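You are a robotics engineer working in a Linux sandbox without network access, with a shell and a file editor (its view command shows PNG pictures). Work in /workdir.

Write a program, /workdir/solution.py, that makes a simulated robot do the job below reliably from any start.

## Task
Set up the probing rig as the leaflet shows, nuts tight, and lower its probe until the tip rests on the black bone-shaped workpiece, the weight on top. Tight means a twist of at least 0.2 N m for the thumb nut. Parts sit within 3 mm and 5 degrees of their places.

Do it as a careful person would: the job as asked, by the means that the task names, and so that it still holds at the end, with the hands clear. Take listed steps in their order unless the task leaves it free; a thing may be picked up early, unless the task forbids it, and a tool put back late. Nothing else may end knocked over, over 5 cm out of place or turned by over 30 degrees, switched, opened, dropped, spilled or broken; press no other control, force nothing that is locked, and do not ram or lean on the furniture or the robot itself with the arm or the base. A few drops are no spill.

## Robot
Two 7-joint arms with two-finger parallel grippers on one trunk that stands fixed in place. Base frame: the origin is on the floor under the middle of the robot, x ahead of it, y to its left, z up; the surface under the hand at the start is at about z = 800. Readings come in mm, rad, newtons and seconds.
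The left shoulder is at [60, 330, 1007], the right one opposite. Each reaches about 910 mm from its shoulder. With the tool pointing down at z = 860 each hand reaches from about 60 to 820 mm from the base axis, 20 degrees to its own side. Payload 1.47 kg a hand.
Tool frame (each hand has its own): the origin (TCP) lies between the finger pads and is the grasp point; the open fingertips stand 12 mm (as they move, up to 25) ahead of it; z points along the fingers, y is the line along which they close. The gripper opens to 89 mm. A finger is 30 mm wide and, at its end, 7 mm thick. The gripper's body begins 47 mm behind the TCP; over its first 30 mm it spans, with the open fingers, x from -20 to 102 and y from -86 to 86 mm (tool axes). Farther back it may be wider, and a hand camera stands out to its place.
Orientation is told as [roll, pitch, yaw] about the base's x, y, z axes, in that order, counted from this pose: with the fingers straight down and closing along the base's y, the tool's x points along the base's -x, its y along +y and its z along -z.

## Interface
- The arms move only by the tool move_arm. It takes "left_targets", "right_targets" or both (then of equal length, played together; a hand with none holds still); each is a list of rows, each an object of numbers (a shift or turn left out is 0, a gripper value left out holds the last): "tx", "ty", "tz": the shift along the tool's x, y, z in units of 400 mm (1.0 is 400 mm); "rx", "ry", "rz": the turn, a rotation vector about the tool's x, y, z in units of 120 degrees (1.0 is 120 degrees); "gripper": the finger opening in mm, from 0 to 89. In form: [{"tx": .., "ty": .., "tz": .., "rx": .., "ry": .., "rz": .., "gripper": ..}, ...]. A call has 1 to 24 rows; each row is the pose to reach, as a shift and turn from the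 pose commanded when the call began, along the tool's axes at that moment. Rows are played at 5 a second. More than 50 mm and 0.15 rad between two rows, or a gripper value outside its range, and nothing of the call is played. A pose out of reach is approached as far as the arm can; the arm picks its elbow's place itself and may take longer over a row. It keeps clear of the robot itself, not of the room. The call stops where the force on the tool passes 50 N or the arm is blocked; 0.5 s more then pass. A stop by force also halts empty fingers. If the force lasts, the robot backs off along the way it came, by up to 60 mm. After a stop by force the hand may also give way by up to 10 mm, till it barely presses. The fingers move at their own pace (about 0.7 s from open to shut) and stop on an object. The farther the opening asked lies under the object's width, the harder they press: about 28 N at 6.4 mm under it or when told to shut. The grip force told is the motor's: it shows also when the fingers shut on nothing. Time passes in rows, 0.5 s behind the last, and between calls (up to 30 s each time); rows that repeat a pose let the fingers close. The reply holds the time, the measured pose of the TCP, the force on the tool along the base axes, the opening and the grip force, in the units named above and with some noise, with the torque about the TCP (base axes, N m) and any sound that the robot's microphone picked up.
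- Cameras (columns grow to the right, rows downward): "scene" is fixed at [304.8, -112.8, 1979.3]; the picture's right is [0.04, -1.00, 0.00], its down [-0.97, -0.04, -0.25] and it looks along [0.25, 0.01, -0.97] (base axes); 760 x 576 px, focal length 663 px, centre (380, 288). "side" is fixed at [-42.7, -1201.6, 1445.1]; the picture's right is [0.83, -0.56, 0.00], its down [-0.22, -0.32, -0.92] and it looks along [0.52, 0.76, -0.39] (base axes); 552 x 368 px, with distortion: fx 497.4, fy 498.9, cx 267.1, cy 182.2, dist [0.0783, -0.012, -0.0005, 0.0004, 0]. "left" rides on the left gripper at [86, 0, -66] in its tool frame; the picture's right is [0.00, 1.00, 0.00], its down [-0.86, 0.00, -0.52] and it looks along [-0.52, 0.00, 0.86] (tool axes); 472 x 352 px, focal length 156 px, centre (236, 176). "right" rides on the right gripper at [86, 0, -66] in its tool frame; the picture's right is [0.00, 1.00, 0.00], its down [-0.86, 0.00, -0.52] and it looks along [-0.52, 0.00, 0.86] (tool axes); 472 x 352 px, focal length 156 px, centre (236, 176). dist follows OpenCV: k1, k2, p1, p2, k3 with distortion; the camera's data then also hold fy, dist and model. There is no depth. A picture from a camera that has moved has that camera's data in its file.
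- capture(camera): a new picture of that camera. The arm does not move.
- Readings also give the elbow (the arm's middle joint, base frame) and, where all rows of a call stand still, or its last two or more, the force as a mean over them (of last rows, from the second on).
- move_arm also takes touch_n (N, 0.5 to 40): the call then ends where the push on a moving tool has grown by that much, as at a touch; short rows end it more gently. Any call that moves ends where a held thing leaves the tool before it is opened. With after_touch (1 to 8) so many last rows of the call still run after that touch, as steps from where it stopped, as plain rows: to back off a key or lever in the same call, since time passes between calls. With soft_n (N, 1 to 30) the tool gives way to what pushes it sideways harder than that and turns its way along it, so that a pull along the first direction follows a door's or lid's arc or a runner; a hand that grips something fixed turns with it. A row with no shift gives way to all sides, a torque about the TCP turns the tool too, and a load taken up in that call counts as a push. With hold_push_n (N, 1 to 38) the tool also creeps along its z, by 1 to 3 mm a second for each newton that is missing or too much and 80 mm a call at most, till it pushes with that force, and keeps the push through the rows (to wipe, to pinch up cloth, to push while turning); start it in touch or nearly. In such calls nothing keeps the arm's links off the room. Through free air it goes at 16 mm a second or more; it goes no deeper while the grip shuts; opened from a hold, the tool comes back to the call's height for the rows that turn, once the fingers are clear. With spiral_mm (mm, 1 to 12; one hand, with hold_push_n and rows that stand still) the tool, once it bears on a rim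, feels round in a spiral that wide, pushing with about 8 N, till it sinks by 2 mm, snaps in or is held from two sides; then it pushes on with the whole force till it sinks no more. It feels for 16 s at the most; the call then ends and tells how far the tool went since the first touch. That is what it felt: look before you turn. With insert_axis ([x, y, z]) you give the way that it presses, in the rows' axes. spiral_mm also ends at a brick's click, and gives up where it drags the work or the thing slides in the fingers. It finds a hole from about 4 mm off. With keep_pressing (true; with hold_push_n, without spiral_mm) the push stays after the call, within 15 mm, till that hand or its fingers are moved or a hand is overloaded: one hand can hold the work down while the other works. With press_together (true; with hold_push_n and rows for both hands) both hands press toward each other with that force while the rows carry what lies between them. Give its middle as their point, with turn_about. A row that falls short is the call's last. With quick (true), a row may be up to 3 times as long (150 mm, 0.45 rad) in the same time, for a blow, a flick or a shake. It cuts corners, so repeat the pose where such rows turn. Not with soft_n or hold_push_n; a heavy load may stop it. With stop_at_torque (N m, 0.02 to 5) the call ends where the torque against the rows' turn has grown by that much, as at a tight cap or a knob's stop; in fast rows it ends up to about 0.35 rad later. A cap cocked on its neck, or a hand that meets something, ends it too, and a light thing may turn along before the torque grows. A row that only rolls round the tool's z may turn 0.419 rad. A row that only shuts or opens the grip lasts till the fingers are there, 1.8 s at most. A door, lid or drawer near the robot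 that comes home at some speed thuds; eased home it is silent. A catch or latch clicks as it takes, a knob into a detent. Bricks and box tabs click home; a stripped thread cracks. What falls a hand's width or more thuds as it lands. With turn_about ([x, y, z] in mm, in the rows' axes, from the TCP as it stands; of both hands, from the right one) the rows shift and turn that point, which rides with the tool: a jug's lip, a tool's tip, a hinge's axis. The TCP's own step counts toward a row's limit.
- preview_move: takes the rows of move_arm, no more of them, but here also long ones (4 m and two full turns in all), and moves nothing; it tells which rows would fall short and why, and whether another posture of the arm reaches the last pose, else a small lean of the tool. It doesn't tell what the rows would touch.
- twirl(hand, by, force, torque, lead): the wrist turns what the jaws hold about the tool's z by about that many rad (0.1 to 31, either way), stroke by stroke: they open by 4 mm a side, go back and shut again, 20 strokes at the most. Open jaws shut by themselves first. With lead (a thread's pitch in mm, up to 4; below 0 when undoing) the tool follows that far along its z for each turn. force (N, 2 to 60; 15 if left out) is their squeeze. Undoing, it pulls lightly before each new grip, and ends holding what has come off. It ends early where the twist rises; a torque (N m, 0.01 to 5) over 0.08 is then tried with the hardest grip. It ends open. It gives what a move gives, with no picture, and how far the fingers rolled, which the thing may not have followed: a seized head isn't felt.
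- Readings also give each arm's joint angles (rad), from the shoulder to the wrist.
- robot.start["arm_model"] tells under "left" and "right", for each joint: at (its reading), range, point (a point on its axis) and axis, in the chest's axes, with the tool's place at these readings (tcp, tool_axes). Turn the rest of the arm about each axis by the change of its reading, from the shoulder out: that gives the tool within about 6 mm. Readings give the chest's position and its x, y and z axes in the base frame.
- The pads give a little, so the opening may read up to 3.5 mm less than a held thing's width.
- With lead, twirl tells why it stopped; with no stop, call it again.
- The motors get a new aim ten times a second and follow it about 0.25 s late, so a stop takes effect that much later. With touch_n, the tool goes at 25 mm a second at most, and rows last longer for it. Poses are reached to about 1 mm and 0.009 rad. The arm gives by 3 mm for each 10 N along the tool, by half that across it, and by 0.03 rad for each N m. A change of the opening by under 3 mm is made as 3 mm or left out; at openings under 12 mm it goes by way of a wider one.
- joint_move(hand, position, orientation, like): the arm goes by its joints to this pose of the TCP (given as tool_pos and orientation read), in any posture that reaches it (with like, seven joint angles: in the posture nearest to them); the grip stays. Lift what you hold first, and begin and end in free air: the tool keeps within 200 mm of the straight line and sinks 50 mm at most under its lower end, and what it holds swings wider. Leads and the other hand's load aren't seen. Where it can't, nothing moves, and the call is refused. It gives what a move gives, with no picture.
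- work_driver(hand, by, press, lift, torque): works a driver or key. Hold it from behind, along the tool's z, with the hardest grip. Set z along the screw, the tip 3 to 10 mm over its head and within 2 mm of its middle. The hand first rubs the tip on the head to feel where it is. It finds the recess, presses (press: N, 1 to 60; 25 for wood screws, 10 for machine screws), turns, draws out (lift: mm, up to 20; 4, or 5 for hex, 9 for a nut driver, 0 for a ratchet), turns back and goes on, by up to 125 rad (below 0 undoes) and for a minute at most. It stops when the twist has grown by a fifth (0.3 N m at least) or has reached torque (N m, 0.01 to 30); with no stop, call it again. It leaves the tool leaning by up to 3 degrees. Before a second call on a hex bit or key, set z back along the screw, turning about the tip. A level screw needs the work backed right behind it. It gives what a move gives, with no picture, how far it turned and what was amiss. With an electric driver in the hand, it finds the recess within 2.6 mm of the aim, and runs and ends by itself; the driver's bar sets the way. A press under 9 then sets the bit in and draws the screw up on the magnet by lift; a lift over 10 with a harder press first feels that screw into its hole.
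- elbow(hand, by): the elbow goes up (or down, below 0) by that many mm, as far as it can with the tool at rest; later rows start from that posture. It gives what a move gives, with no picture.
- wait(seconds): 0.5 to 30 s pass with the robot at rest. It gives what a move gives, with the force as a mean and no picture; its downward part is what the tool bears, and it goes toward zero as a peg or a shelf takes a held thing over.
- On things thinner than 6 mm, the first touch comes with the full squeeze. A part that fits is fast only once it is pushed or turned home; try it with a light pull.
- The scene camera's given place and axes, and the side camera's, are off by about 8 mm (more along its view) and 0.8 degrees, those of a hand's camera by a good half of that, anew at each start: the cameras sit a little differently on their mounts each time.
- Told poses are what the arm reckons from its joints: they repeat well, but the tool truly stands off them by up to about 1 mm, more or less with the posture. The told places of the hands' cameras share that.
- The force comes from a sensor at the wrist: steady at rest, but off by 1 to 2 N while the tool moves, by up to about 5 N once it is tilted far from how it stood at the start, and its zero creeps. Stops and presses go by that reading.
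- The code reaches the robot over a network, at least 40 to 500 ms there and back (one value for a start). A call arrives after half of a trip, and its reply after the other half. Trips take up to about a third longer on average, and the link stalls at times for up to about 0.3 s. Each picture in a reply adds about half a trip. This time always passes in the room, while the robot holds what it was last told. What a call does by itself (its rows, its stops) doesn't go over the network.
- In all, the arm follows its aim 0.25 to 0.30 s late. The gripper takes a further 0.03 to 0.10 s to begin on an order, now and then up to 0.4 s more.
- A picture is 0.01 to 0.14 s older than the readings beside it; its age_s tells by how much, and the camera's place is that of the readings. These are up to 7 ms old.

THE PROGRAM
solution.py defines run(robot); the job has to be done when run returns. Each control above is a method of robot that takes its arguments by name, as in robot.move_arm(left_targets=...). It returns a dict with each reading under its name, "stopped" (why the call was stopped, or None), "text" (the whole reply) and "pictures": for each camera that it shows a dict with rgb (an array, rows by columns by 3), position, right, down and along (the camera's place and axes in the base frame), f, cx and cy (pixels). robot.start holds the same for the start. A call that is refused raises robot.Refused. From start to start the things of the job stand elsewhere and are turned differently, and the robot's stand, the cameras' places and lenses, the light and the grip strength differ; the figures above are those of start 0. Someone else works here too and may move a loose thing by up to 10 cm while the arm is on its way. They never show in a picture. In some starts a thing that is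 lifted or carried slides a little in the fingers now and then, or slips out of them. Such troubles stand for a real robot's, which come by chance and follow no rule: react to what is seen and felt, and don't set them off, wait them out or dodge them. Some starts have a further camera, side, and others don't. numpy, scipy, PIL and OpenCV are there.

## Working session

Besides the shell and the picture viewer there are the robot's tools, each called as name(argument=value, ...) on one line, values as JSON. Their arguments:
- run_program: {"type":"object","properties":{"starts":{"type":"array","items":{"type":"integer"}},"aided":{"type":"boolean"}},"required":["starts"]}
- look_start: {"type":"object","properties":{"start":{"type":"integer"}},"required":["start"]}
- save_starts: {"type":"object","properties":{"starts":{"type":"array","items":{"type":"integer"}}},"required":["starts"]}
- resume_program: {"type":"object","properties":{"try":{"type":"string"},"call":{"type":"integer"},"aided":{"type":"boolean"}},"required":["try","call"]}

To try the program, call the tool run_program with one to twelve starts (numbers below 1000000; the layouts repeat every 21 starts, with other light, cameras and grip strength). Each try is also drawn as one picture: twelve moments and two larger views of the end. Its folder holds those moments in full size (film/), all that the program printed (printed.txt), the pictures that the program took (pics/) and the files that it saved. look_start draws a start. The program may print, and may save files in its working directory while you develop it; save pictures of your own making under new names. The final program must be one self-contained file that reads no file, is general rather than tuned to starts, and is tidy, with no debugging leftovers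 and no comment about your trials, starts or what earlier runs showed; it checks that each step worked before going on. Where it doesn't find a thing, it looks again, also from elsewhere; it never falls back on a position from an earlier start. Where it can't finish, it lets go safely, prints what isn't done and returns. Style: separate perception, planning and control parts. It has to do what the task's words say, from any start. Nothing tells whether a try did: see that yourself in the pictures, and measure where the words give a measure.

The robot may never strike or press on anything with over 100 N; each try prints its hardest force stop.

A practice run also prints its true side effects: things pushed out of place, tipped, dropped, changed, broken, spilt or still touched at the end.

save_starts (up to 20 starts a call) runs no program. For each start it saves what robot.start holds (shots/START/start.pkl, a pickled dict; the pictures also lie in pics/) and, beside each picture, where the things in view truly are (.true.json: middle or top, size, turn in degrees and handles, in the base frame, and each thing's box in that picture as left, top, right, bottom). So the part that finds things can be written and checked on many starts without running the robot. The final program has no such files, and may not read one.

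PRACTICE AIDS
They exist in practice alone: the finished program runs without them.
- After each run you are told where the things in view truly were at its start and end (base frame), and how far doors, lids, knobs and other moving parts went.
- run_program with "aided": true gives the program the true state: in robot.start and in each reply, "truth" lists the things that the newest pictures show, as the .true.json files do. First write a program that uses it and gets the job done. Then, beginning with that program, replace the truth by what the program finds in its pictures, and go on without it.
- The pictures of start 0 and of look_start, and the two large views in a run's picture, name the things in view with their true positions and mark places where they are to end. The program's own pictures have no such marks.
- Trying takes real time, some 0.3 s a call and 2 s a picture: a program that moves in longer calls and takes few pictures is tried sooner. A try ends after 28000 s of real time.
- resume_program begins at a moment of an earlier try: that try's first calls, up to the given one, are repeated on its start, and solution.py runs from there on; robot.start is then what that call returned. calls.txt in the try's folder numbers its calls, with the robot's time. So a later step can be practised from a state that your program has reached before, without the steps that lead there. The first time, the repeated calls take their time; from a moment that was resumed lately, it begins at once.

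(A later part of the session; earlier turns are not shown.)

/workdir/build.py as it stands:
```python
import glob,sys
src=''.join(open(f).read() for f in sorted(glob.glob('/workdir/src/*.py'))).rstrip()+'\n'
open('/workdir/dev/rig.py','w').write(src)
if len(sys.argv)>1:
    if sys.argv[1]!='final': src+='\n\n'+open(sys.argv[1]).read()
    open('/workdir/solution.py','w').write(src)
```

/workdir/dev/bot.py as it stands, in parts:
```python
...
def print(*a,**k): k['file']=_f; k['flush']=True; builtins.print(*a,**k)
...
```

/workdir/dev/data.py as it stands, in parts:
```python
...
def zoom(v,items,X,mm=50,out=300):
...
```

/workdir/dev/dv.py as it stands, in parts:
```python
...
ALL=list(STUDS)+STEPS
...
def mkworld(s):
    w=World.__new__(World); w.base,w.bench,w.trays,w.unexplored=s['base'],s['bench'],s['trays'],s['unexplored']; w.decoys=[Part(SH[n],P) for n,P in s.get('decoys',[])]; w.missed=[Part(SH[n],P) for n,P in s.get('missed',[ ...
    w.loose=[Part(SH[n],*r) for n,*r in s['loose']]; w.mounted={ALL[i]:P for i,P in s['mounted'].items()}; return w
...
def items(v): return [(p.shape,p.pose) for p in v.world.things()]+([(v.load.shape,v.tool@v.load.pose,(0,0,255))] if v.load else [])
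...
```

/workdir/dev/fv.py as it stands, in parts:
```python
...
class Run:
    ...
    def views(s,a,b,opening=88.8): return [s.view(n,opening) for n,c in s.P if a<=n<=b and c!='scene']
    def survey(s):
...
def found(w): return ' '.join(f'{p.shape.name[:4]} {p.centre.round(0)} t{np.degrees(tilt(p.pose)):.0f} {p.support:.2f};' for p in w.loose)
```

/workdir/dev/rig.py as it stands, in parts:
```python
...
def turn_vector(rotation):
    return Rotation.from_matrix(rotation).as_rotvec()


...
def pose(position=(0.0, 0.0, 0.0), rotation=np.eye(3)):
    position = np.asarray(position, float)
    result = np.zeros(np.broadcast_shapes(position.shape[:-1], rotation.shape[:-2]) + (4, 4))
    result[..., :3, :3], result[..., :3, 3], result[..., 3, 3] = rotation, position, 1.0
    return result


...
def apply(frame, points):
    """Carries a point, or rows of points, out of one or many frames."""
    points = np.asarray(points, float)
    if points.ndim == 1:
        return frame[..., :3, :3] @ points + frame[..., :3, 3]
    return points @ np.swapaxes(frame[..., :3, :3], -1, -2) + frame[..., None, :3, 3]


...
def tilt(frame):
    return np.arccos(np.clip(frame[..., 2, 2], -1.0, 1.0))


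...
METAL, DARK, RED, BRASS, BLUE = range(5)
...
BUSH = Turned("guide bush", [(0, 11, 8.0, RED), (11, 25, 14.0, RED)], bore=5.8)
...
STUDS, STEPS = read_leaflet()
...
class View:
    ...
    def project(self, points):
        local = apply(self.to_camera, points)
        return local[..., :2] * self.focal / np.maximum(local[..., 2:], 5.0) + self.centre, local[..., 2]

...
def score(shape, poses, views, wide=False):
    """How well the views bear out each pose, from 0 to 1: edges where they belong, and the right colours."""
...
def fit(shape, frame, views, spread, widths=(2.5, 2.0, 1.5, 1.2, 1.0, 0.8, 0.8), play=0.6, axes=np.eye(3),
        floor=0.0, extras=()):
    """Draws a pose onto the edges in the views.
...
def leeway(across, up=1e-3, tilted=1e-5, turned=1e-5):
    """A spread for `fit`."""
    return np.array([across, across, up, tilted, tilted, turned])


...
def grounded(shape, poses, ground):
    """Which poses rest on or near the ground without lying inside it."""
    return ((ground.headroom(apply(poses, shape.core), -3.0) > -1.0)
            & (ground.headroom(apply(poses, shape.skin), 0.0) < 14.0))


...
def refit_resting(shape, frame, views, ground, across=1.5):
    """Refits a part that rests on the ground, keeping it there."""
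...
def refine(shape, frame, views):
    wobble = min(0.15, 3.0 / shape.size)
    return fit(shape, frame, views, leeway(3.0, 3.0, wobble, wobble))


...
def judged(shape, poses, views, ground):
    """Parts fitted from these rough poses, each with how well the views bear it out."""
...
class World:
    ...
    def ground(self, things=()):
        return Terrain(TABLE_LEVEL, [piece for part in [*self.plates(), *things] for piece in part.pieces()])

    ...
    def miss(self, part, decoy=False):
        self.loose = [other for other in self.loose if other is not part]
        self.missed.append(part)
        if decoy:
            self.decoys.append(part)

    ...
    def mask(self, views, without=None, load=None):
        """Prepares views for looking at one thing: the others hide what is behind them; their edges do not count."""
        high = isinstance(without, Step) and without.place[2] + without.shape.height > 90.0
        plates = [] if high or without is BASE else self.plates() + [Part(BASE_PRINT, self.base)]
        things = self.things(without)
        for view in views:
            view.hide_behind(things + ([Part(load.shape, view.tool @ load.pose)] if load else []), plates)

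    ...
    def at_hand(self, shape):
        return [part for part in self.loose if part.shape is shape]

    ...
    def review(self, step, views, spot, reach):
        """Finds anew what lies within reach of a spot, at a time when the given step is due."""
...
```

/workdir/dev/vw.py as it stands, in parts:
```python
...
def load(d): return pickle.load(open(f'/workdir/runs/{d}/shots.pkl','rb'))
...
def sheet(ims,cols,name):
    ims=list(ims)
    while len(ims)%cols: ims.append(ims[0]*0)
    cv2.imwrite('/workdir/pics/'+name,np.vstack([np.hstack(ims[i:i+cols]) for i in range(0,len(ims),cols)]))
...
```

```bash
cd /workdir && cat src/b_shapes.py; cat dev/dv.py
```

```text
# ======================================================================================================================
# Shapes of the parts, the bench and the hand
# ======================================================================================================================

METAL, DARK, RED, BRASS, BLUE = range(5)


@dataclass
class Marks:
    """What a shape shows to each of N eyes: M edge points with direction and visible length, and K colour spots."""

    points: np.ndarray
    tangents: np.ndarray
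    lengths: np.ndarray
    spots: np.ndarray
    spot_weights: np.ndarray
    tones: np.ndarray


@dataclass
class Grip:
    """A line along a part's z on which the pads can close, across the part's y after a turn by `angle`."""

    place: tuple
    angle: float
    width: float
    low: float
    high: float
    most_lean: float
    price: float = 0.0


class Turned:
    """A body of revolution about z with its foot at the origin: sections (low, high, radius, tone) and a ball."""

    printed = False
    round = True
    ELEVATIONS = np.radians(np.arange(-87.5, 88.0, 5.0))

    def __init__(self, name, sections, bore=0.0, ball=None, anchor=None, chamfer=0.0):
        self.name, self.bore, self.ball = name, bore, ball
        self.reversible = len(sections) == 1
        self.sections = [(low + chamfer, high - chamfer, radius - chamfer / 6, tone)
                         for low, high, radius, tone in sections]
        self.solids = [section[:3] for section in sections]
        self.pieces = [prism(circle(radius, count=16), a, b) for low, high, radius in self.solids
                       for a, b in itertools.pairwise(spaced(low, high, 9.0))]
        if ball:
            centre, radius, _ = ball
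            self.solids.append((centre - 0.55 * radius, centre + 0.55 * radius, 0.9 * radius))
            self.pieces.append(np.vstack([at_height(circle(radius * np.cos(a), count=12), centre + radius * np.sin(a))
                                          for a in np.radians([-80, -40, 0, 40, 80])]))
        self.skin = np.unique(np.vstack(self.pieces), axis=0)
        self.height = self.skin[:, 2].max()
        self.radius = max(solid[2] for solid in self.solids)
        self.anchor = np.array([0.0, 0.0, anchor or self.height / 2])
        self.size = max(self.height / 2, self.radius)
        self.cue = max(section[3] for section in sections)
        widest = [solid for solid in self.solids if solid[2] == self.radius]
        most_lean = 1.75 if self.reversible else np.pi
        self.grips = [Grip((0.0, 0.0), 0.0, 2 * self.radius, widest[0][0], widest[-1][1], most_lean)]
        self.core = np.vstack([at_height(circle(0.6 * radius, count=4), z) for low, high, radius in self.solids
                               for z in spaced(low + 2.0, high - 2.0, 6.0)])
        views = [self._seen_from(self.anchor + 170.0 * np.array([np.cos(e), 0.0, np.sin(e)]), self.size / 3.5)
                 for e in self.ELEVATIONS]
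        self.table = [np.float32([view[k] for view in views]) for k in range(5)]
        self.tones = views[0][5]

    def contains(self, points):
        radii, heights = np.hypot(points[:, 0], points[:, 1]), points[:, 2]
        return np.any([(heights > low + 1.5) & (heights < high - 1.5) & (radii < radius - 1.5)
                       for low, high, radius in self.solids], 0)

    def marks(self, eyes, fine):
        azimuth = np.arctan2(eyes[:, 1], eyes[:, 0])
        reach = np.hypot(eyes[:, 0], eyes[:, 1])
        if fine:
            *arrays, tones = self._seen_from(np.array([reach[0], 0.0, eyes[0, 2]]), 1.8)
            points, tangents, lengths, spots, weights = (array[None] for array in arrays)
        else:
            elevation = np.arctan2(eyes[:, 2] - self.anchor[2], reach)
            index = np.clip((elevation / np.pi + 0.5) * len(self.ELEVATIONS), 0, len(self.ELEVATIONS) - 1).astype(int)
            points, tangents, lengths, spots, weights = (array[index] for array in self.table)
            tones = self.tones
        spin = np.zeros((len(eyes), 3, 3), np.float32)
        spin[:, 0, 0] = spin[:, 1, 1] = np.cos(azimuth)
        spin[:, 0, 1], spin[:, 1, 0], spin[:, 2, 2] = np.sin(azimuth), -np.sin(azimuth), 1.0
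        return Marks(points @ spin, tangents @ spin, lengths, spots @ spin, weights, tones)

    def _seen_from(self, eye, step):
        """Rims, limbs and colour spots as seen from an eye in the x-z plane."""
        edges, spots = [], []

        def add_ring(height, radius, shown=True):
            ring = circle(1.0, count=max(8, 2 * int(np.pi * radius / step)))
            edges.append((at_height(ring * radius, height), at_height(ring[:, ::-1] * [-1, 1], 0.0),
                          np.full(len(ring), shown * 2 * np.pi * radius / len(ring))))

        for height, radius in sorted({(z, r) for low, high, r, _ in self.sections for z in (low, high)}):
            add_ring(height, radius)
        if self.bore:
            add_ring(self.sections[-1][1], self.bore, eye[2] > self.height)
            add_ring(0.0, self.bore, eye[2] < 0.0)
        for low, high, radius, tone in self.sections:
            count = max(1, int(round((high - low) / step)))
            heights = low + (np.arange(count) + 0.5) * (high - low) / count
            grazing = np.arccos(min(1.0, radius / max(eye[0], 1e-6)))
            for side in (-1.0, 1.0):
                limb = np.tile([radius * np.cos(grazing), side * radius * np.sin(grazing)], (count, 1))
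                edges.append((np.c_[limb, heights], np.tile(UP, (count, 1)),
                              np.full(count, (grazing > 0.3) * (high - low) / count)))
            wall = radius * np.array([[0.87, -0.5], [0.87, 0.5]])
            face = circle(0.75 * radius, count=4)
            spots += [(p, tone, radius * (high - low)) for p in at_height(wall, (low + high) / 2)]
            spots += [(p, tone, radius * radius * 0.8) for p in at_height(face, high if eye[2] > high else low)]
        if self.ball:
            height, radius, tone = self.ball
            sight = unit(eye - height * UP)
            plane = np.array([[0.0, 1.0, 0.0], np.cross(sight, [0.0, 1.0, 0.0])])
            ring = circle(1.0, count=max(8, 2 * int(np.pi * radius / step)))
            edges.append((height * UP + radius * ring @ plane, (ring[:, ::-1] * [-1, 1]) @ plane,
                          np.full(len(ring), 2 * np.pi * radius / len(ring))))
            spots.append((height * UP + radius * sight, tone, np.pi * radius * radius))
        points, tangents, lengths = (np.concatenate(column) for column in zip(*edges))
        places, tones, areas = (np.array(column) for column in zip(*spots))
        return points, tangents, lengths * self._open(points, eye), places, areas * self._open(places, eye), tones

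    def _open(self, points, eye):
        """Which points the body itself does not hide from the eye."""
        rays = eye - points
        rise = np.where(np.abs(rays[:, 2]) < 1e-6, 1e-6, rays[:, 2])
        nearest = -np.sum(points[:, :2] * rays[:, :2], 1) / (np.sum(rays[:, :2] ** 2, 1) + 1e-9)
        hidden = np.zeros(len(points), bool)
        for low, high, radius, *_ in self.sections + self.solids[len(self.sections):]:
            first, last = np.sort([(low + 0.1 - points[:, 2]) / rise, (high - 0.1 - points[:, 2]) / rise], axis=0)
            closest = points[:, :2] + np.clip(nearest, np.maximum(first, 0.0), last)[:, None] * rays[:, :2]
            hidden |= (last > 0.0) & (np.hypot(*closest.T) < radius - 0.1)
        return ~hidden


class Flat:
    """Outlines drawn up along z from the origin, with round holes (centre, radius) through them."""

    round = False
    cue = DARK

    def __init__(self, name, outlines, height, holes=(), spots=(), tone=METAL, grips=(), reversible=False,
                 printed=False, coarse_step=8.0):
        self.name, self.outlines, self.height, self.holes = name, outlines, height, holes
        self.grips, self.reversible, self.printed = grips, reversible, printed
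        corners = np.vstack(outlines)
        self.anchor = np.r_[(corners.min(0) + corners.max(0)) / 2, height / 2]
        self.size, self.breadth = np.ptp(corners, axis=0).max() / 2, np.ptp(corners[:, 1])
        self.spots = at_height(np.reshape(spots, (-1, 2)), height)
        self.tones = np.full(len(self.spots), tone)
        self.core = self.spots - height / 2 * UP
        self.edges = {False: self._edges(coarse_step, bool(grips)), True: self._edges(2.5, not printed)}
        rim = np.vstack([walk(outline, 2.5)[0] for outline in outlines])
        self.skin = prism(rim, 0.0, height)
        cuts = spaced(corners[:, 0].min(), corners[:, 0].max(), 8.0)
        self.pieces = [prism(rim[(rim[:, 0] > a - 2.6) & (rim[:, 0] < b + 2.6)], 0.0, height)
                       for a, b in itertools.pairwise(cuts)] if holes else [prism(corners, 0.0, height)]

    def _edges(self, step, with_foot):
        """Rows of point, direction, length, whether the edge lies at the foot, and whether it is on an outline."""
        loops = [(outline, True) for outline in self.outlines]
        loops += [(circle(radius, centre), False) for centre, radius in self.holes]
        rows = []
        for (loop, outer), at_foot in itertools.product(loops, (False, True)[:1 + with_foot]):
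            points, tangents, length = walk(loop, step)
            rows.append(np.c_[at_height(points, 0.0 if at_foot else self.height), at_height(tangents, 0.0),
                              np.tile([length, at_foot, outer], (len(points), 1))])
        return np.float32(np.vstack(rows))

    def contains(self, points):
        outline = np.float32(self.outlines[0])
        return np.array([1.5 < z < self.height - 1.5 and cv2.pointPolygonTest(outline, (x, y), True) > 1.5
                         for x, y, z in points.tolist()])

    def marks(self, eyes, fine):
        edges = self.edges[fine]
        points, tangents, lengths = edges[:, :3], edges[:, 3:6], edges[:, 6]
        shown = np.where(edges[:, 7] > 0.0, eyes[:, 2:] < 0.0, eyes[:, 2:] > self.height)
        spots = self.spots[None]
        if fine or self.grips:
            walls = np.cross(tangents, np.float32(UP)) * edges[:, 8:]
            shown |= eyes @ walls.T - np.sum(points * walls, 1) > 0.1 * np.linalg.norm(eyes, axis=1, keepdims=True)
            spots = spots + np.outer(np.clip(eyes[:, 2] - self.height, -self.height, 0.0), UP)[:, None]
        return Marks(points[None], tangents[None], lengths * shown, spots, np.ones((1, len(self.spots))), self.tones)


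BONE_STROKES = [((-40, 0), (-40, 0), 24.0), ((-40, 0), (40, 0), 11.0), ((40, 0), (40, 0), 16.0)]
BOW_SPINE = [(-30.0, 0.0), (-17.4, 10.1), (0.0, 14.9), (17.4, 10.1), (30.0, 0.0)]
BOW_STROKES = [(a, b, 14.5) for a, b in itertools.pairwise(BOW_SPINE)]
BRIDGE_OUTLINE = np.vstack([circle(5.0, corner, 16)[np.arange(4 * k, 4 * k + 5) % 16]
                            for k, corner in enumerate([(112, 12), (-112, 12), (-112, -12), (112, -12)])])

BONE_GRIPS = [Grip((7.5, 0.0), 0.0, 22.0, 0.0, 26.0, 0.45)] + [
    Grip((-40.0, 0.0), angle, 48.0, 0.0, 26.0, 0.55, 2.0) for angle in np.radians([-25, 0, 25])]
BOW_GRIPS = [Grip((0.0, 11.4), 0.0, 36.0, 0.0, 26.0, 0.1)] + [
    Grip((23.0 * side, 3.0), -0.5 * side, 33.0, 0.0, 26.0, 0.35, 3.0) for side in (-1, 1)]
BRIDGE_GRIPS = [Grip((x, 0.0), 0.0, 34.0, 0.0, 12.0, 0.3, (x / 25) ** 2) for x in np.arange(-60.0, 61.0, 20.0)]

DOWEL = Turned("dowel", [(0, 42, 6.0, METAL)], chamfer=1.5)
ROUND = Turned("round workpiece", [(0, 26, 22.0, DARK)], bore=7.5)
BALL = Turned("datum ball", [(0, 11, 6.0, METAL), (11, 25, 11.0, METAL), (25, 37, 3.5, METAL)], ball=(46, 10.0, METAL))
COLUMN = Turned("column", [(0, 72, 11.0, METAL)], bore=5.0)
NUT = Turned("thumb nut", [(0, 5.5, 7.0, BRASS), (5.5, 16, 13.5, BRASS)], bore=4.0)
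BUSH = Turned("guide bush", [(0, 11, 8.0, RED), (11, 25, 14.0, RED)], bore=5.8)
PROBE = Turned("probe", [(10, 85, 5.0, METAL), (85, 101, 11.0, DARK), (101, 106.3, 21.0, METAL),
                         (106.3, 124, 21.0, BLUE), (124, 130, 21.0, METAL), (130, 147, 4.8, METAL)],
               ball=(3, 3.0, RED), anchor=115)
WEIGHT = Turned("weight", [(0, 14, 24.0, DARK)], bore=5.3)
BONE = Flat("bone-shaped workpiece", [blend_outline(BONE_STROKES, 16.0)], 26.0, [((-40, 0), 7.2), ((40, 0), 7.2)],
            [(-56, 0), (-40, 16), (-40, -16), (-22, 0), (-8, 0), (8, 0), (24, 0), (40, 11), (40, -11)],
            DARK, BONE_GRIPS)
BOW = Flat("bowed workpiece", [blend_outline(BOW_STROKES, 14.0)], 26.0, [((-30, 0), 7.2), ((30, 0), 7.2)],
           [(-38, -7), (-18, 4), (-18, 18), (0, 8), (0, 22), (18, 4), (18, 18), (38, -7)], DARK, BOW_GRIPS)
BRIDGE = Flat("bridge", [BRIDGE_OUTLINE], 12.0, [((-100, 0), 5.0), ((0, 0), 8.5), ((100, 0), 5.0)],
              [(x, y) for x in (-75, -30, 30, 75) for y in (-9, 9)], METAL, BRIDGE_GRIPS, reversible=True,
              coarse_step=14.0)

# The base's frame has its origin in the middle of its top face.
BASE_THICKNESS, HOLE_DEPTH, STUD_HEIGHT = 18.0, 12.0, 98.0
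BONE_PLACE, BOW_PLACE, ROUND_PLACE, BALL_PLACE = (0.0, 40.0), (-62.0, -52.0), (32.0, -45.0), (98.0, -45.0)
DOWEL_PLACES = [(-40.0, 40.0), (40.0, 40.0), (-92.0, -52.0), (-32.0, -52.0), ROUND_PLACE]
STUD_PLACES, GUIDE_CENTRE = [(-100.0, 40.0), (100.0, 40.0)], (*BONE_PLACE, 85.0)
BASE_OUTLINE = rectangle(-125, 125, -85, 85)
BASE = Flat("base", [BASE_OUTLINE], BASE_THICKNESS, spots=lattice([-110, -70, 0, 75, 110], [-70, 0, 75]), tone=DARK)
STUD = Turned("stud", [(0, STUD_HEIGHT, 4.0, METAL)])
BASE_PRINT = Flat("base print",
                  [blend_outline(BONE_STROKES, 16.0, 2.0) + BONE_PLACE, circle(24.0, ROUND_PLACE, 64),
                   blend_outline(BOW_STROKES, 14.0, 2.0) + BOW_PLACE],
                  0.0, [(place, 8.0) for place in DOWEL_PLACES + [BALL_PLACE]], printed=True, coarse_step=6.0)


@dataclass(eq=False)
class Step:
    """A part's place in the base's frame, how far it goes down into that place, how much of it is then out of sight,
    the earlier parts that it goes onto, how much of its way down it has to be screwed, and whether it then sways
    about the middle of the guide bush."""

    shape: object
    place: tuple
    stroke: float
    sunk: float = 0.0
    mates: tuple = ()
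    thread: float = 0.0
    sways: bool = False


def read_leaflet():
    """The base's two studs, and the steps of the leaflet in their order."""
    studs = tuple(Step(STUD, (*place, 0.0), 0.0) for place in STUD_PLACES)
    dowels = [Step(DOWEL, (*place, -HOLE_DEPTH), HOLE_DEPTH, HOLE_DEPTH) for place in DOWEL_PLACES]
    workpieces = [Step(shape, (*place, 0.0), DOWEL.height - HOLE_DEPTH, mates=tuple(mates)) for shape, place, mates
                  in ((ROUND, ROUND_PLACE, dowels[4:]), (BOW, BOW_PLACE, dowels[2:4]), (BONE, BONE_PLACE, dowels[:2]))]
    ball = Step(BALL, (*BALL_PLACE, -11.0), 11.0, 11.0)
    columns = [Step(COLUMN, stud.place, STUD_HEIGHT, mates=(stud,)) for stud in studs]
    bridge = Step(BRIDGE, (*BONE_PLACE, 72.0), STUD_HEIGHT - 72.0, mates=studs)
    nuts = [Step(NUT, (*stud.place[:2], 84.0), STUD_HEIGHT - 84.0, mates=(stud,), thread=7.5) for stud in studs]
    bush = Step(BUSH, (*BONE_PLACE, 73.0), 11.0, 11.0, (bridge,))
    probe = Step(PROBE, (*BONE_PLACE, BONE.height), 98.0 - BONE.height, mates=(bush,), sways=True)
    weight = Step(WEIGHT, (*BONE_PLACE, BONE.height + 130.3), 18.0, mates=(probe,), sways=True)
    return studs, [*dowels, *workpieces, ball, *columns, bridge, *nuts, bush, probe, weight]


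STUDS, STEPS = read_leaflet()
TRAY_PARTS = [(BONE, BOW, ROUND, BALL, DOWEL), (PROBE, BRIDGE, WEIGHT, BUSH, NUT, COLUMN)]
WORKPIECES = (ROUND, BOW, BONE)
PART_SHAPES = (BONE, BOW, PROBE, BRIDGE, ROUND, WEIGHT, BUSH, NUT, COLUMN, BALL, DOWEL)
THREAD_PITCH, TIGHT = 1.25, 0.2

# The bench's frame has its origin on the table top, midway between the places of the two trays.
TABLE_LEVEL, TRAY_HEIGHT = 800.0, 6.0
TRAY_PLACES = [(0.0, 300.0), (0.0, -300.0)]
TRAY_OUTLINE = rectangle(-105, 105, -140, 140)
BOARD_OUTLINE = rectangle(135, 435, -143, 307) @ about("z", -0.0215)[:2, :2] + [7.7, -2.5]
TABLE_OUTLINE = rectangle(-380, 450, -625, 760)
TRAY = Flat("tray", [TRAY_OUTLINE], TRAY_HEIGHT, coarse_step=14.0)
BOARD = Flat("breadboard", [BOARD_OUTLINE], 14.5, coarse_step=14.0)
BENCH = Flat("bench", [TRAY_OUTLINE + place for place in TRAY_PLACES] + [BOARD_OUTLINE], TRAY_HEIGHT,
             spots=lattice([160, 200], [-110, 80, 270]), tone=DARK, coarse_step=30.0)
PLATE = Flat("steel plate", [rectangle(-20, 312, 483, 775)], 16.0)
BENCH_CLUTTER = ([prism(rectangle(200, 435, -143, 210), 15.0, 95.0)]
                 + [prism(circle(19.0, (x, 513), 12), 16.0, 34.0) for x in (5, 288)]
                 + [prism(rectangle(x, x + 8, -590, -158), 0.0, min(300.0, (x - 142) * 1.9))
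                    for x in range(150, 330, 8)])
SOCKET = Turned("socket", [(0, 8, 10.0, METAL)], bore=6.8)
TUBE = Turned("tube", [(0, 42, 9.5, METAL)], bore=6.0)
PEG = Turned("peg", [(0, 12, 4.0, METAL)])
REST = Flat("rest", [rectangle(-22, 22, -5, 5)], 10.0)
TUBE_PLACE = (0.0, 70.0)
TRAY_HOLDERS = [[(SOCKET, (-70.0, y)) for y in range(-108, 109, 54)] + [(SOCKET, (-5.0, 30.0))],
                [(TUBE, TUBE_PLACE), (PEG, (0.0, -40.0)), (PEG, (0.0, -100.0)), (PEG, (-70.0, -15.0)),
                 (REST, (75.0, -65.0)), (REST, (75.0, 65.0))]]

CAMERA_PLACE = np.array([86.0, 0.0, -66.0])


def finger_reach(opening):
    """How far the fingertips stand ahead of the tool's origin."""
    return np.sqrt(55.0 ** 2 - (opening / 2 - 9.0) ** 2) - 30.0


def both_sides(boxes):
    return boxes + [(x, (-y[1], -y[0]), z) for x, y, z in boxes]


def finger_boxes(opening):
    """Pads, finger backs and knuckles as (x, y, z) ranges in the tool's frame."""
    tip, half = finger_reach(opening), opening / 2
    return both_sides([((-15, 15), (half, half + 7), (tip - 12, tip)),
                       ((-15, 15), (half, half + 14), (tip - 50, tip - 12)),
                       ((-14, 14), (half, half + 26), (tip - 62, tip - 42))])


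def housing_boxes(opening):
    """Finger links, gripper body, connector, camera and wrist as (x, y, z) ranges in the tool's frame."""
    return both_sides([((-10, 10), (opening / 2, 56 + 0.37 * opening), (-88, finger_reach(opening) - 58))]) + [
        ((-24, 32), (-54, 54), (-90, -46)), ((-35, 38), (-52, 52), (-160, -90)), ((-60, -25), (-25, 25), (-122, -80)),
        ((72, 114), (-19, 19), (-100, -60)), ((33, 80), (-7, 7), (-130, -88)), ((-42, 42), (-45, 45), (-230, -160))]


def box_skin(boxes, step):
    """Points on the faces of boxes."""
    skins = []
    for box in boxes:
        points = lattice(*[spaced(low, high, step) for low, high in box])
        skins.append(points[np.any((points == np.min(box, 1)) | (points == np.max(box, 1)), axis=1)])
    return np.vstack(skins)


@dataclass(eq=False)
class Part:
    """A part whose pose is known."""

    shape: object
    pose: np.ndarray
    support: float = 1.0
    examined: bool = False

    @property
    def centre(self):
        return apply(self.pose, self.shape.anchor)

    @property
    def skin(self):
        return apply(self.pose, self.shape.skin)

    def pieces(self):
        return [apply(self.pose, piece) for piece in self.shape.pieces]


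class Terrain:
    """A height map of convex pieces on the table."""

    CELL, CORNER, SHAPE = 1.5, np.array([100.0, -800.0]), (640, 1120)

    def __init__(self, floor, pieces):
        self.floor = floor
        self.maps = {0.0: np.full(self.SHAPE, floor, np.float32)}
        for piece in sorted(pieces, key=lambda corners: corners[:, 2].max()):
            cells = np.int32(np.rint((piece[:, 1::-1] - self.CORNER[::-1]) / self.CELL * 16))
            cv2.fillConvexPoly(self.maps[0.0], cv2.convexHull(cells), float(piece[:, 2].max()), shift=4)

    def height(self, points, margin=0.0):
        """The greatest height within `margin` of each point or, for a margin below zero, the least."""
        if margin not in self.maps:
            step = min(margin, 7.5)
            self.height(np.zeros((1, 3)), margin - step)
            reach = np.arange(-int(abs(step) / self.CELL), int(abs(step) / self.CELL) + 1) * self.CELL
            disc = np.uint8(np.hypot(*np.meshgrid(reach, reach)) <= abs(step) + 0.3)
            self.maps[margin] = (cv2.dilate if step > 0.0 else cv2.erode)(self.maps[margin - step], disc)
        cells = ((points[..., k] - self.CORNER[k]) / self.CELL + 0.5 for k in range(2))
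        row, column = (np.clip(cell, 0, count - 1).astype(np.int32) for cell, count in zip(cells, self.SHAPE))
        return self.maps[margin].ravel()[row * self.SHAPE[1] + column]

    def headroom(self, points, margin):
        """How far each set of points stays above everything within `margin` of it."""
        return np.min(points[..., 2] - self.height(points, margin), -1)


from rig import *
import rig,pickle,glob,sys,time,os
from data import draw,zoom,NAMES,SH
from vw import sheet
np.set_printoptions(precision=2,suppress=True,linewidth=200)
ALL=list(STUDS)+STEPS
if os.path.exists('/workdir/pics/a.png'): os.remove('/workdir/pics/a.png')
def mkworld(s):
    w=World.__new__(World); w.base,w.bench,w.trays,w.unexplored=s['base'],s['bench'],s['trays'],s['unexplored']; w.decoys=[Part(SH[n],P) for n,P in s.get('decoys',[])]; w.missed=[Part(SH[n],P) for n,P in s.get('missed',[])]
    w.loose=[Part(SH[n],*r) for n,*r in s['loose']]; w.mounted={ALL[i]:P for i,P in s['mounted'].items()}; return w
def rd(run): return sorted(glob.glob(f'/workdir/runs/{run}*'))[0]
def lv(run,n):
    n=min(ns(run),key=lambda k:abs(k-n))
    d=pickle.load(open(f'{rd(run)}/dbg/v{n:04d}.pkl','rb')); v=View(d['picture'],d['told'],d['seat'],d['tool'],d['opening']); v.rgb=d['picture']['rgb']; v.truth=d['truth']; v.n=n
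    v.load=d['load'] and Part(SH[d['load'][0]],d['load'][1]); v.world=mkworld(d['world']); return v
def ns(run): return [int(f[-8:-4]) for f in sorted(glob.glob(f'{rd(run)}/dbg/v*.pkl'))]
def items(v): return [(p.shape,p.pose) for p in v.world.things()]+([(v.load.shape,v.tool@v.load.pose,(0,0,255))] if v.load else [])
if __name__=='__main__':
    run=sys.argv[1]; mode=sys.argv[2]; ims=[]
    for n in map(int,sys.argv[3:]):
        v=lv(run,n)
        if mode[0]=='h': ims.append(zoom(v,items(v) if mode=='h' else [],apply(v.tool,[0,0,25.]),55,400))
        else: ims.append(draw(v,items(v) if mode=='f' else [],1.5))
    sheet(ims,min(len(ims),3 if mode[0]=='h' else 2),'a.png')
```

```bash
cd /workdir && python3 build.py && cat > dev/g1.py <<'X'
from fv import *
R=Run('038_start183'); w=R.survey(); print(R.next,found(w),w.base[:3,3],w.bench[:3,3],[t[:3,3] for t in w.trays])
pickle.dump((R.seat,dict(base=w.base,bench=w.bench,trays=list(w.trays),loose=[(p.shape.name,p.pose,p.support,p.examined) for p in w.loose],mounted={ALL.index(s):P for s,P in w.mounted.items()},unexplored=[])),open('g1.pkl','wb'))
X
cd dev && time python3 g1.py
```

```text
(157, 'right') bone [760. 442. 819.] t0 0.73; bowe [728. 236. 819.] t0 0.70; roun [642. 271. 819.] t0 0.75; datu [642. 384. 834.] t0 0.60; dowe [669. 181. 827.] t0 0.61; dowe [636. 334. 827.] t0 0.60; dowe [594. 343. 827.] t0 0.60; dowe [590. 394. 827.] t0 0.59; dowe [575. 433. 827.] t0 0.56; prob [ 681. -169.  827.] t91 0.48; brid [ 734. -286.  822.] t0 0.69; weig [ 557. -230.  813.] t0 0.61; guid [ 531. -322.  813.] t58 0.45; thum [ 629. -439.  808.] t0 0.58; thum [ 564. -136.  808.] t0 0.48; colu [ 688. -260.  842.] t0 0.52; colu [ 633. -265.  842.] t0 0.51; [569.67  16.98 818.  ] [660.39  15.23 800.  ] [array([660.75, 316.09, 800.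  ]), array([ 659.14, -285.86,  800.  ])]
real	1m25.829s
user	1m39.723s
sys	0m0.406s
```

```bash
cd /workdir/dev && cat > g2.py <<'X'
from fv import *
R=Run('038_start183'); R.seat,s=pickle.load(open('g1.pkl','rb')); w=mkworld(s)
print([p for p in R.P if 150<p[0]<230])
c=np.array([532,-322,813.])
V=[v for v in R.views(157,230) if np.linalg.norm(v.eye-c)<190]
print([(v.n,round(np.linalg.norm(v.eye-c))) for v in V])
b=w.at_hand(BUSH)[0]
sheet([zoom(v,it,c,30,400) for it in ([],[(BUSH,b.pose)]) for v in V[:3]],3,'a.png')
X
python3 g2.py; cat data.py | head -60; cat vw.py
```

```text
[(152, 'right'), (157, 'right'), (160, 'right'), (163, 'right'), (168, 'right'), (171, 'right'), (174, 'right'), (180, 'right'), (185, 'right'), (188, 'right'), (193, 'right'), (197, 'right'), (201, 'right'), (209, 'left'), (212, 'left'), (224, 'left'), (227, 'left')]
[(168, 135), (171, 134), (174, 135)]
from rig import *
import rig,pickle,os,glob,time
np.set_printoptions(precision=2,suppress=True,linewidth=200)
RUNS=sorted(os.path.basename(d) for d in glob.glob('/workdir/runs/00[78]_*'))
NAMES={'locating dowel':DOWEL,'bone-shaped workpiece':BONE,'bowed workpiece':BOW,'round workpiece':ROUND,'datum ball':BALL,'bridge column':COLUMN,'probe bridge':BRIDGE,'guide bush':BUSH,'plunger probe':PROBE,'probe weight':WEIGHT}
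def get(d):
    S=pickle.load(open(f'/workdir/runs/{d}/shots.pkl','rb')); st=pickle.load(open(f'/workdir/runs/{d}/start.pkl','rb'))
    truth={}
    for p in S:
        for t in p['truth']: 
            if not any(u['name']==t['name'] and np.linalg.norm(np.subtract(u['centre'],t['centre']))<3 for u in truth.values()): truth[len(truth)]=t
    truth=list(truth.values())
    M={h:inverse(pose(st[h+'_tool_pos'],rotation_from_reading(st[h+'_orientation'])))@told_camera(st['pictures'][h]) for h in('left','right')}
    V=[]
    for p in S[1:]:
        v=View(p,p['T']@M[p['hand']],tool=p['T'],opening=p['width']); v.hand=p['hand']; v.rgb=p['rgb']; V.append(v)
    f=f'/workdir/runs/{d}/cal.pkl'
    if not os.path.exists(f):
        th=[t for t in truth if 'base' in t['name']][0]; B=pose([*th['centre'][:2],818],about('z',np.radians(th['yaw'])))
        sight=[(h,v,find_print(v,B,20,np.radians([0.]))) for h in M for v in [v for v in V if v.hand==h][:6]]
        base,seats=calibrate(sight,B)
        for v in V: v.correct(seats[v.hand])
        scene=View(S[0],told_camera(S[0]))
        bench=find_in_scene(BENCH,scene,lattice(np.arange(450.0, 850.0, 6.0), np.arange(-250.0, 250.0, 6.0), [800.]), np.radians(np.arange(-9.0, 9.1, 1.5)))[0]; bench[2,3]=800
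        t=time.time(); trays=[find_plate(TRAY,V,bench@pose([*p,0]),70,.15) for p in TRAY_PLACES]; bench=find_plate(BOARD,V,bench,45,.05)
        g=fit(BOARD,bench,V,np.array([3,3,3,1e-5,1e-5,.02]))
        print(d,time.time()-t,[np.r_[x[:2,3],np.degrees(heading(x))] for x in trays+[bench]],g.pose[:3,3],g.support)
        pickle.dump((base,seats,bench,trays),open(f,'wb'))
    base,seats,bench,trays=pickle.load(open(f,'rb'))
    for v in V: v.correct(seats[v.hand])
    w=World.__new__(World); w.base,w.bench,w.trays=base,bench,trays; w.loose=[]; w.missed=[]; w.decoys=[]; w.unexplored=[]; w.mounted={s:pose(s.place) for s in STUDS}; w.start=st
    return w,V,truth
if __name__=='__main__':
    for d in RUNS: get(d)
def draw(v,items,scale=2):
    im=cv2.resize(np.ascontiguousarray(v.rgb[...,::-1]) if hasattr(v,'rgb') else np.uint8(np.clip(v.image,0,255))[...,::-1],None,fx=scale,fy=scale,interpolation=cv2.INTER_CUBIC)
    for shape,P,*c in items:
        px,dp,n,l,m=outline_in(v,shape,P[None],True)
        for u in px[0][(l[0]>.05)&(dp[0]>20)]:
            if np.abs(u).max()<3000: cv2.circle(im,tuple(np.int32(np.rint(((u+.5)*scale-.5)*4))),2,c[0] if c else (0,255,0),-1,shift=2)
    return im
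def zoom(v,items,X,mm=50,out=300):
    uv,z=v.project(np.asarray(X,float)); s=mm*v.focal/z*2/out
    src=np.ascontiguousarray(v.rgb[...,::-1]) if hasattr(v,'rgb') else np.uint8(np.clip(v.image,0,255))[...,::-1]
    im=cv2.warpAffine(src,np.array([[s,0,uv[0]-s*out/2],[0,s,uv[1]-s*out/2]]),(out,out),flags=cv2.INTER_CUBIC|cv2.WARP_INVERSE_MAP)
    for shape,P,*c in items:
        px,dp,n,l,m=outline_in(v,shape,P[None],True)
        for u in px[0][(l[0]>.05)&(dp[0]>20)]:
            q=(u-uv)/s+out/2
            if np.abs(q).max()<3000: cv2.circle(im,tuple(np.int32(np.rint(q))),1,c[0] if c else (0,255,0),-1)
    return im
def best(V,X,n):
    X=np.array(X,float)
    ok=[v for v in V if v.cells(*v.project(X[None]))[1][0]]
    return sorted(ok,key=lambda v:np.linalg.norm(X-v.eye))[:n]
SH={s.name:s for s in list(NAMES.values())+[NUT]}
def found(d): return [Part(SH[n],P) for n,P in pickle.load(open(f'/workdir/runs/{d}/found.pkl','rb'))]
import sys,pickle,cv2,numpy as np
def load(d): return pickle.load(open(f'/workdir/runs/{d}/shots.pkl','rb'))
def proj(p,X):
    c=(np.asarray(X,float)-p['position'])@np.array([p['right'],p['down'],p['along']]).T
    return np.stack([p['cx']+p['f']*c[...,0]/c[...,2],p['cy']+p['f']*c[...,1]/c[...,2]],-1),c[...,2]
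def crop(p,X,mm=60,out=300):
    uv,z=proj(p,X); s=mm*p['f']/z*2/out
    M=np.array([[s,0,uv[0]-s*out/2],[0,s,uv[1]-s*out/2]])
    return cv2.warpAffine(p['rgb'][...,::-1],M,(out,out),flags=cv2.INTER_CUBIC|cv2.WARP_INVERSE_MAP)
def sheet(ims,cols,name):
    ims=list(ims)
    while len(ims)%cols: ims.append(ims[0]*0)
    cv2.imwrite('/workdir/pics/'+name,np.vstack([np.hstack(ims[i:i+cols]) for i in range(0,len(ims),cols)]))
def ortho(p,T,xr,yr,res=.25):
    x,y=np.meshgrid(np.arange(xr[0],xr[1],res),np.arange(yr[1],yr[0],-res))
    X=np.stack([x,y,0*x],-1)@T[:3,:3].T+T[:3,3]; uv,z=proj(p,X); uv=uv.astype(np.float32)
    return cv2.remap(p['rgb'][...,::-1],uv[...,0],uv[...,1],cv2.INTER_CUBIC)
def grid(im,xr,yr,res,step=10):
    im=im.copy()
    for x in np.arange(np.ceil(xr[0]/step)*step,xr[1],step):
        u=int((x-xr[0])/res); cv2.line(im,(u,0),(u,8),(0,255,0)); 
        if x%(2*step)==0: cv2.putText(im,str(int(x)),(u-10,20),0,.4,(0,255,0))
    for y in np.arange(np.ceil(yr[0]/step)*step,yr[1],step):
        v=int((yr[1]-y)/res); cv2.line(im,(0,v),(8,v),(0,255,0))
        if y%(2*step)==0: cv2.putText(im,str(int(y)),(10,v+4),0,.4,(0,255,0))
    return im
```

View /workdir/pics/a.png

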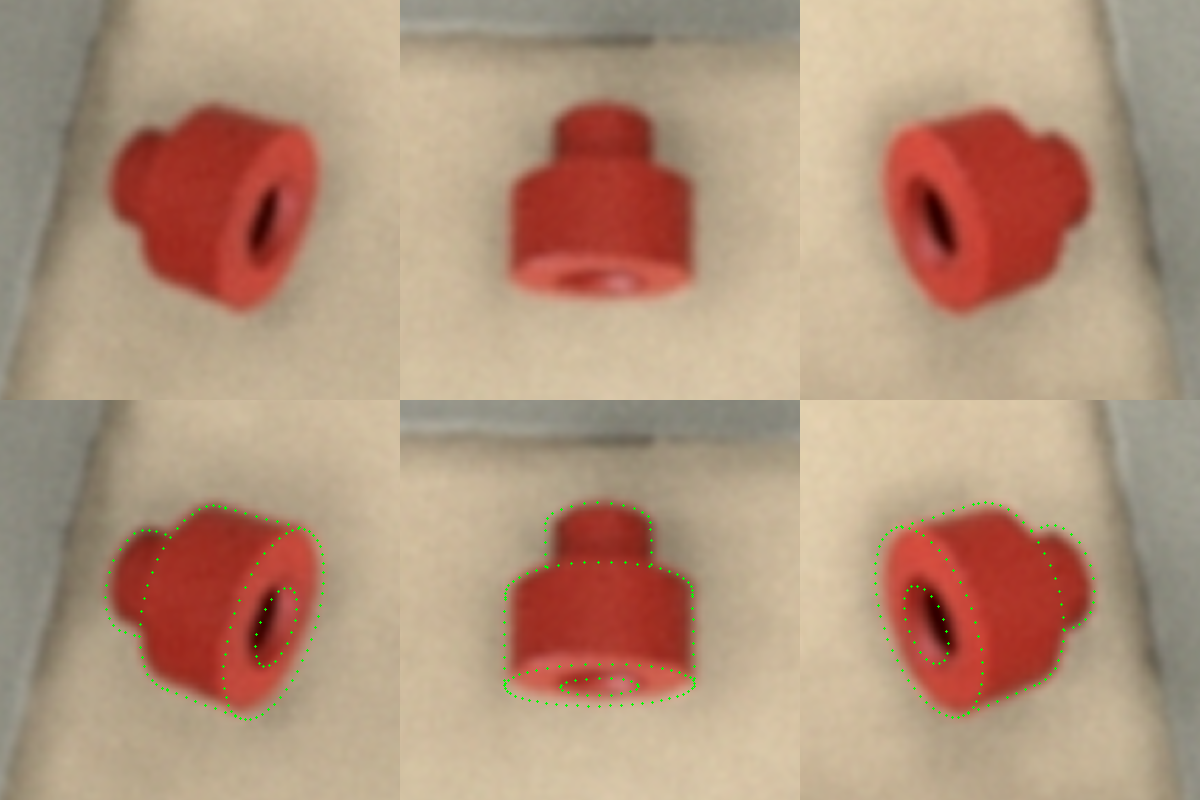

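```bash
cd /workdir/dev && cat > g3.py <<'X'
from fv import *
R=Run('038_start183'); R.seat,s=pickle.load(open('g1.pkl','rb')); w=mkworld(s)
for op in (88.8,):
    w=mkworld(s)
    V=R.views(168,174,op); b=w.at_hand(BUSH)[0]
    w.miss(b); w.mask(V); g=w.ground()
    f=refine(BUSH,b.pose,V); print(f.support,apply(f.pose,BUSH.anchor),np.degrees(tilt(f.pose)),score(BUSH,f.pose[None],V),grounded(BUSH,f.pose[None],g), apply(f.pose,BUSH.skin)[:,2].min())
    f=refit_resting(BUSH,f.pose,V,g); print(f.support,apply(f.pose,BUSH.anchor),np.degrees(tilt(f.pose)),score(BUSH,f.pose[None],V),grounded(BUSH,f.pose[None],g), apply(f.pose,BUSH.skin)[:,2].min())
    print([(p.support,p.centre) for p in judged(BUSH,[b.pose],V,g)])
    w.review(STEPS[0],V,b.centre,35.); print(found(w))
    for v in V: print(v.noise)
    ims=[zoom(v,[(BUSH,f.pose)],b.centre,30,400) for v in V]
    for v in V:
        u=copy.copy(v); u.rgb=np.uint8(np.stack([v.tones[RED],v.tones[BRASS],v.edges[False].reshape(8,-1).max(0)/255],-1).reshape(v.rows,v.columns,3)*255); ims.append(zoom(u,[],b.centre,30,400))
    sheet(ims,3,'a.png')
X
python3 g3.py
```

```text
0.7117196286119988 [ 531.22 -322.37  807.14] 57.40985443198664 [0.6] [False] 793.6785154443409
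0.7114528163606212 [ 531.23 -322.37  807.1 ] 57.41593700293506 [0.6] [False] 793.6338394732442
[(0.0, array([ 531.23, -322.37,  807.09]))]
bone [760. 442. 819.] t0 0.73; bowe [728. 236. 819.] t0 0.70; roun [642. 271. 819.] t0 0.75; datu [642. 384. 834.] t0 0.60; dowe [669. 181. 827.] t0 0.61; dowe [636. 334. 827.] t0 0.60; dowe [594. 343. 827.] t0 0.60; dowe [590. 394. 827.] t0 0.59; dowe [575. 433. 827.] t0 0.56; prob [ 681. -169.  827.] t91 0.48; brid [ 734. -286.  822.] t0 0.69; weig [ 557. -230.  813.] t0 0.61; thum [ 629. -439.  808.] t0 0.58; thum [ 564. -136.  808.] t0 0.48; colu [ 688. -260.  842.] t0 0.52; colu [ 633. -265.  842.] t0 0.51;
0.49783554673194885
0.48552829027175903
0.49720117449760437
```

View /workdir/pics/a.png

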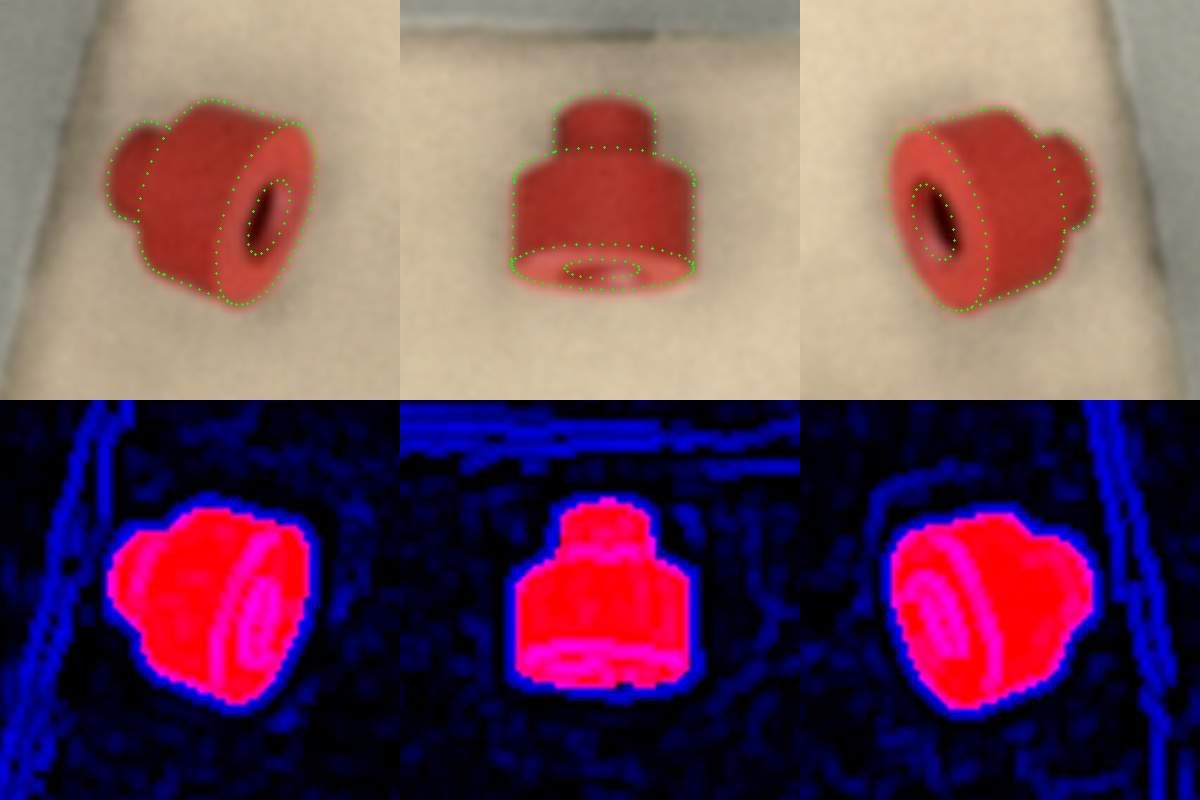

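```bash
cd /workdir/dev && cat > g4.py <<'X'
from fv import *
R=Run('038_start183'); R.seat,s=pickle.load(open('g1.pkl','rb')); w=mkworld(s)
print({k:(v[:3,3],np.degrees(turn_vector(v[:3,:3]))) for k,v in R.seat.items()})
V=R.views(168,174); b=w.at_hand(BUSH)[0]
w.miss(b); w.mask(V); g=w.ground()
for gam in (1,1.5,2.2,3):
    for v in V:
        lin=(np.float32(v.rgb)/200)**gam*200/gam**.5
        v.image=cv2.GaussianBlur(np.float32(lin),(0,0),0.7)
    for play in (0.6,0.2,0.01,5):
        f=fit(BUSH,b.pose,V,leeway(3,3,.15,.15),play=play); f=fit(BUSH,f.pose,V,leeway(3,3,.15,.15),play=play); print(gam,play,round(f.support,2),apply(f.pose,BUSH.anchor),np.degrees(tilt(f.pose)).round(1),apply(f.pose,BUSH.skin)[:,2].min().round(1))
v=V[1]; u,_=v.project(b.centre); r,c=int(u[1]),int(u[0])
print(v.rgb[r+2,c-24:c-8].T); print(v.rgb[r+2,c+8:c+24].T)
X
python3 g4.py
```

```text
{'left': (array([-0.64,  2.4 ,  5.38]), array([-0.28,  0.02, -0.32])), 'right': (array([-3.3 ,  1.16,  0.51]), array([ 0.18, -0.01, -0.28]))}
1 0.6 0.71 [ 531.18 -322.38  806.75] 57.3 793.3
1 0.2 0.68 [ 531.46 -322.37  808.24] 57.9 794.8
1 0.01 0.62 [ 531.68 -322.39  809.58] 58.3 796.2
1 5 0.71 [ 531.18 -322.23  808.14] 57.3 794.7
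1.5 0.6 0.71 [ 531.35 -322.36  807.98] 57.3 794.5
1.5 0.2 0.69 [ 531.55 -322.35  809.11] 57.8 795.7
1.5 0.01 0.64 [ 531.74 -322.35  810.25] 58.2 796.9
1.5 5 0.71 [ 531.31 -322.21  809.13] 57.2 795.7
2.2 0.6 0.71 [ 531.49 -322.35  809.3 ] 57.3 795.8
2.2 0.2 0.7 [ 531.61 -322.35  810.04] 57.6 796.6
2.2 0.01 0.67 [ 531.75 -322.34  810.9 ] 58.0 797.5
2.2 5 0.71 [ 531.43 -322.2   810.17] 57.3 796.7
3 0.6 0.69 [ 531.55 -322.34  810.39] 57.3 796.9
3 0.2 0.68 [ 531.62 -322.33  810.77] 57.4 797.3
3 0.01 0.67 [ 531.69 -322.32  811.23] 57.6 797.8
3 5 0.69 [ 531.48 -322.19  811.06] 57.3 797.6
[[195 193 189 187 182 179 175 173 174 167 159 159 161 161 158 162]
 [176 175 173 170 166 163 156 150 137 106  73  57  51  50  46  48]
 [147 146 144 143 138 136 132 128 116  87  57  43  39  37  35  36]]
[[165 165 162 158 157 154 153 147 141 149 166 176 176 177 179 184]
 [ 48  48  45  45  45  45  49  52  61  88 126 152 157 161 163 167]
 [ 36  36  32  33  34  34  37  39  45  70 107 129 132 135 137 140]]
```

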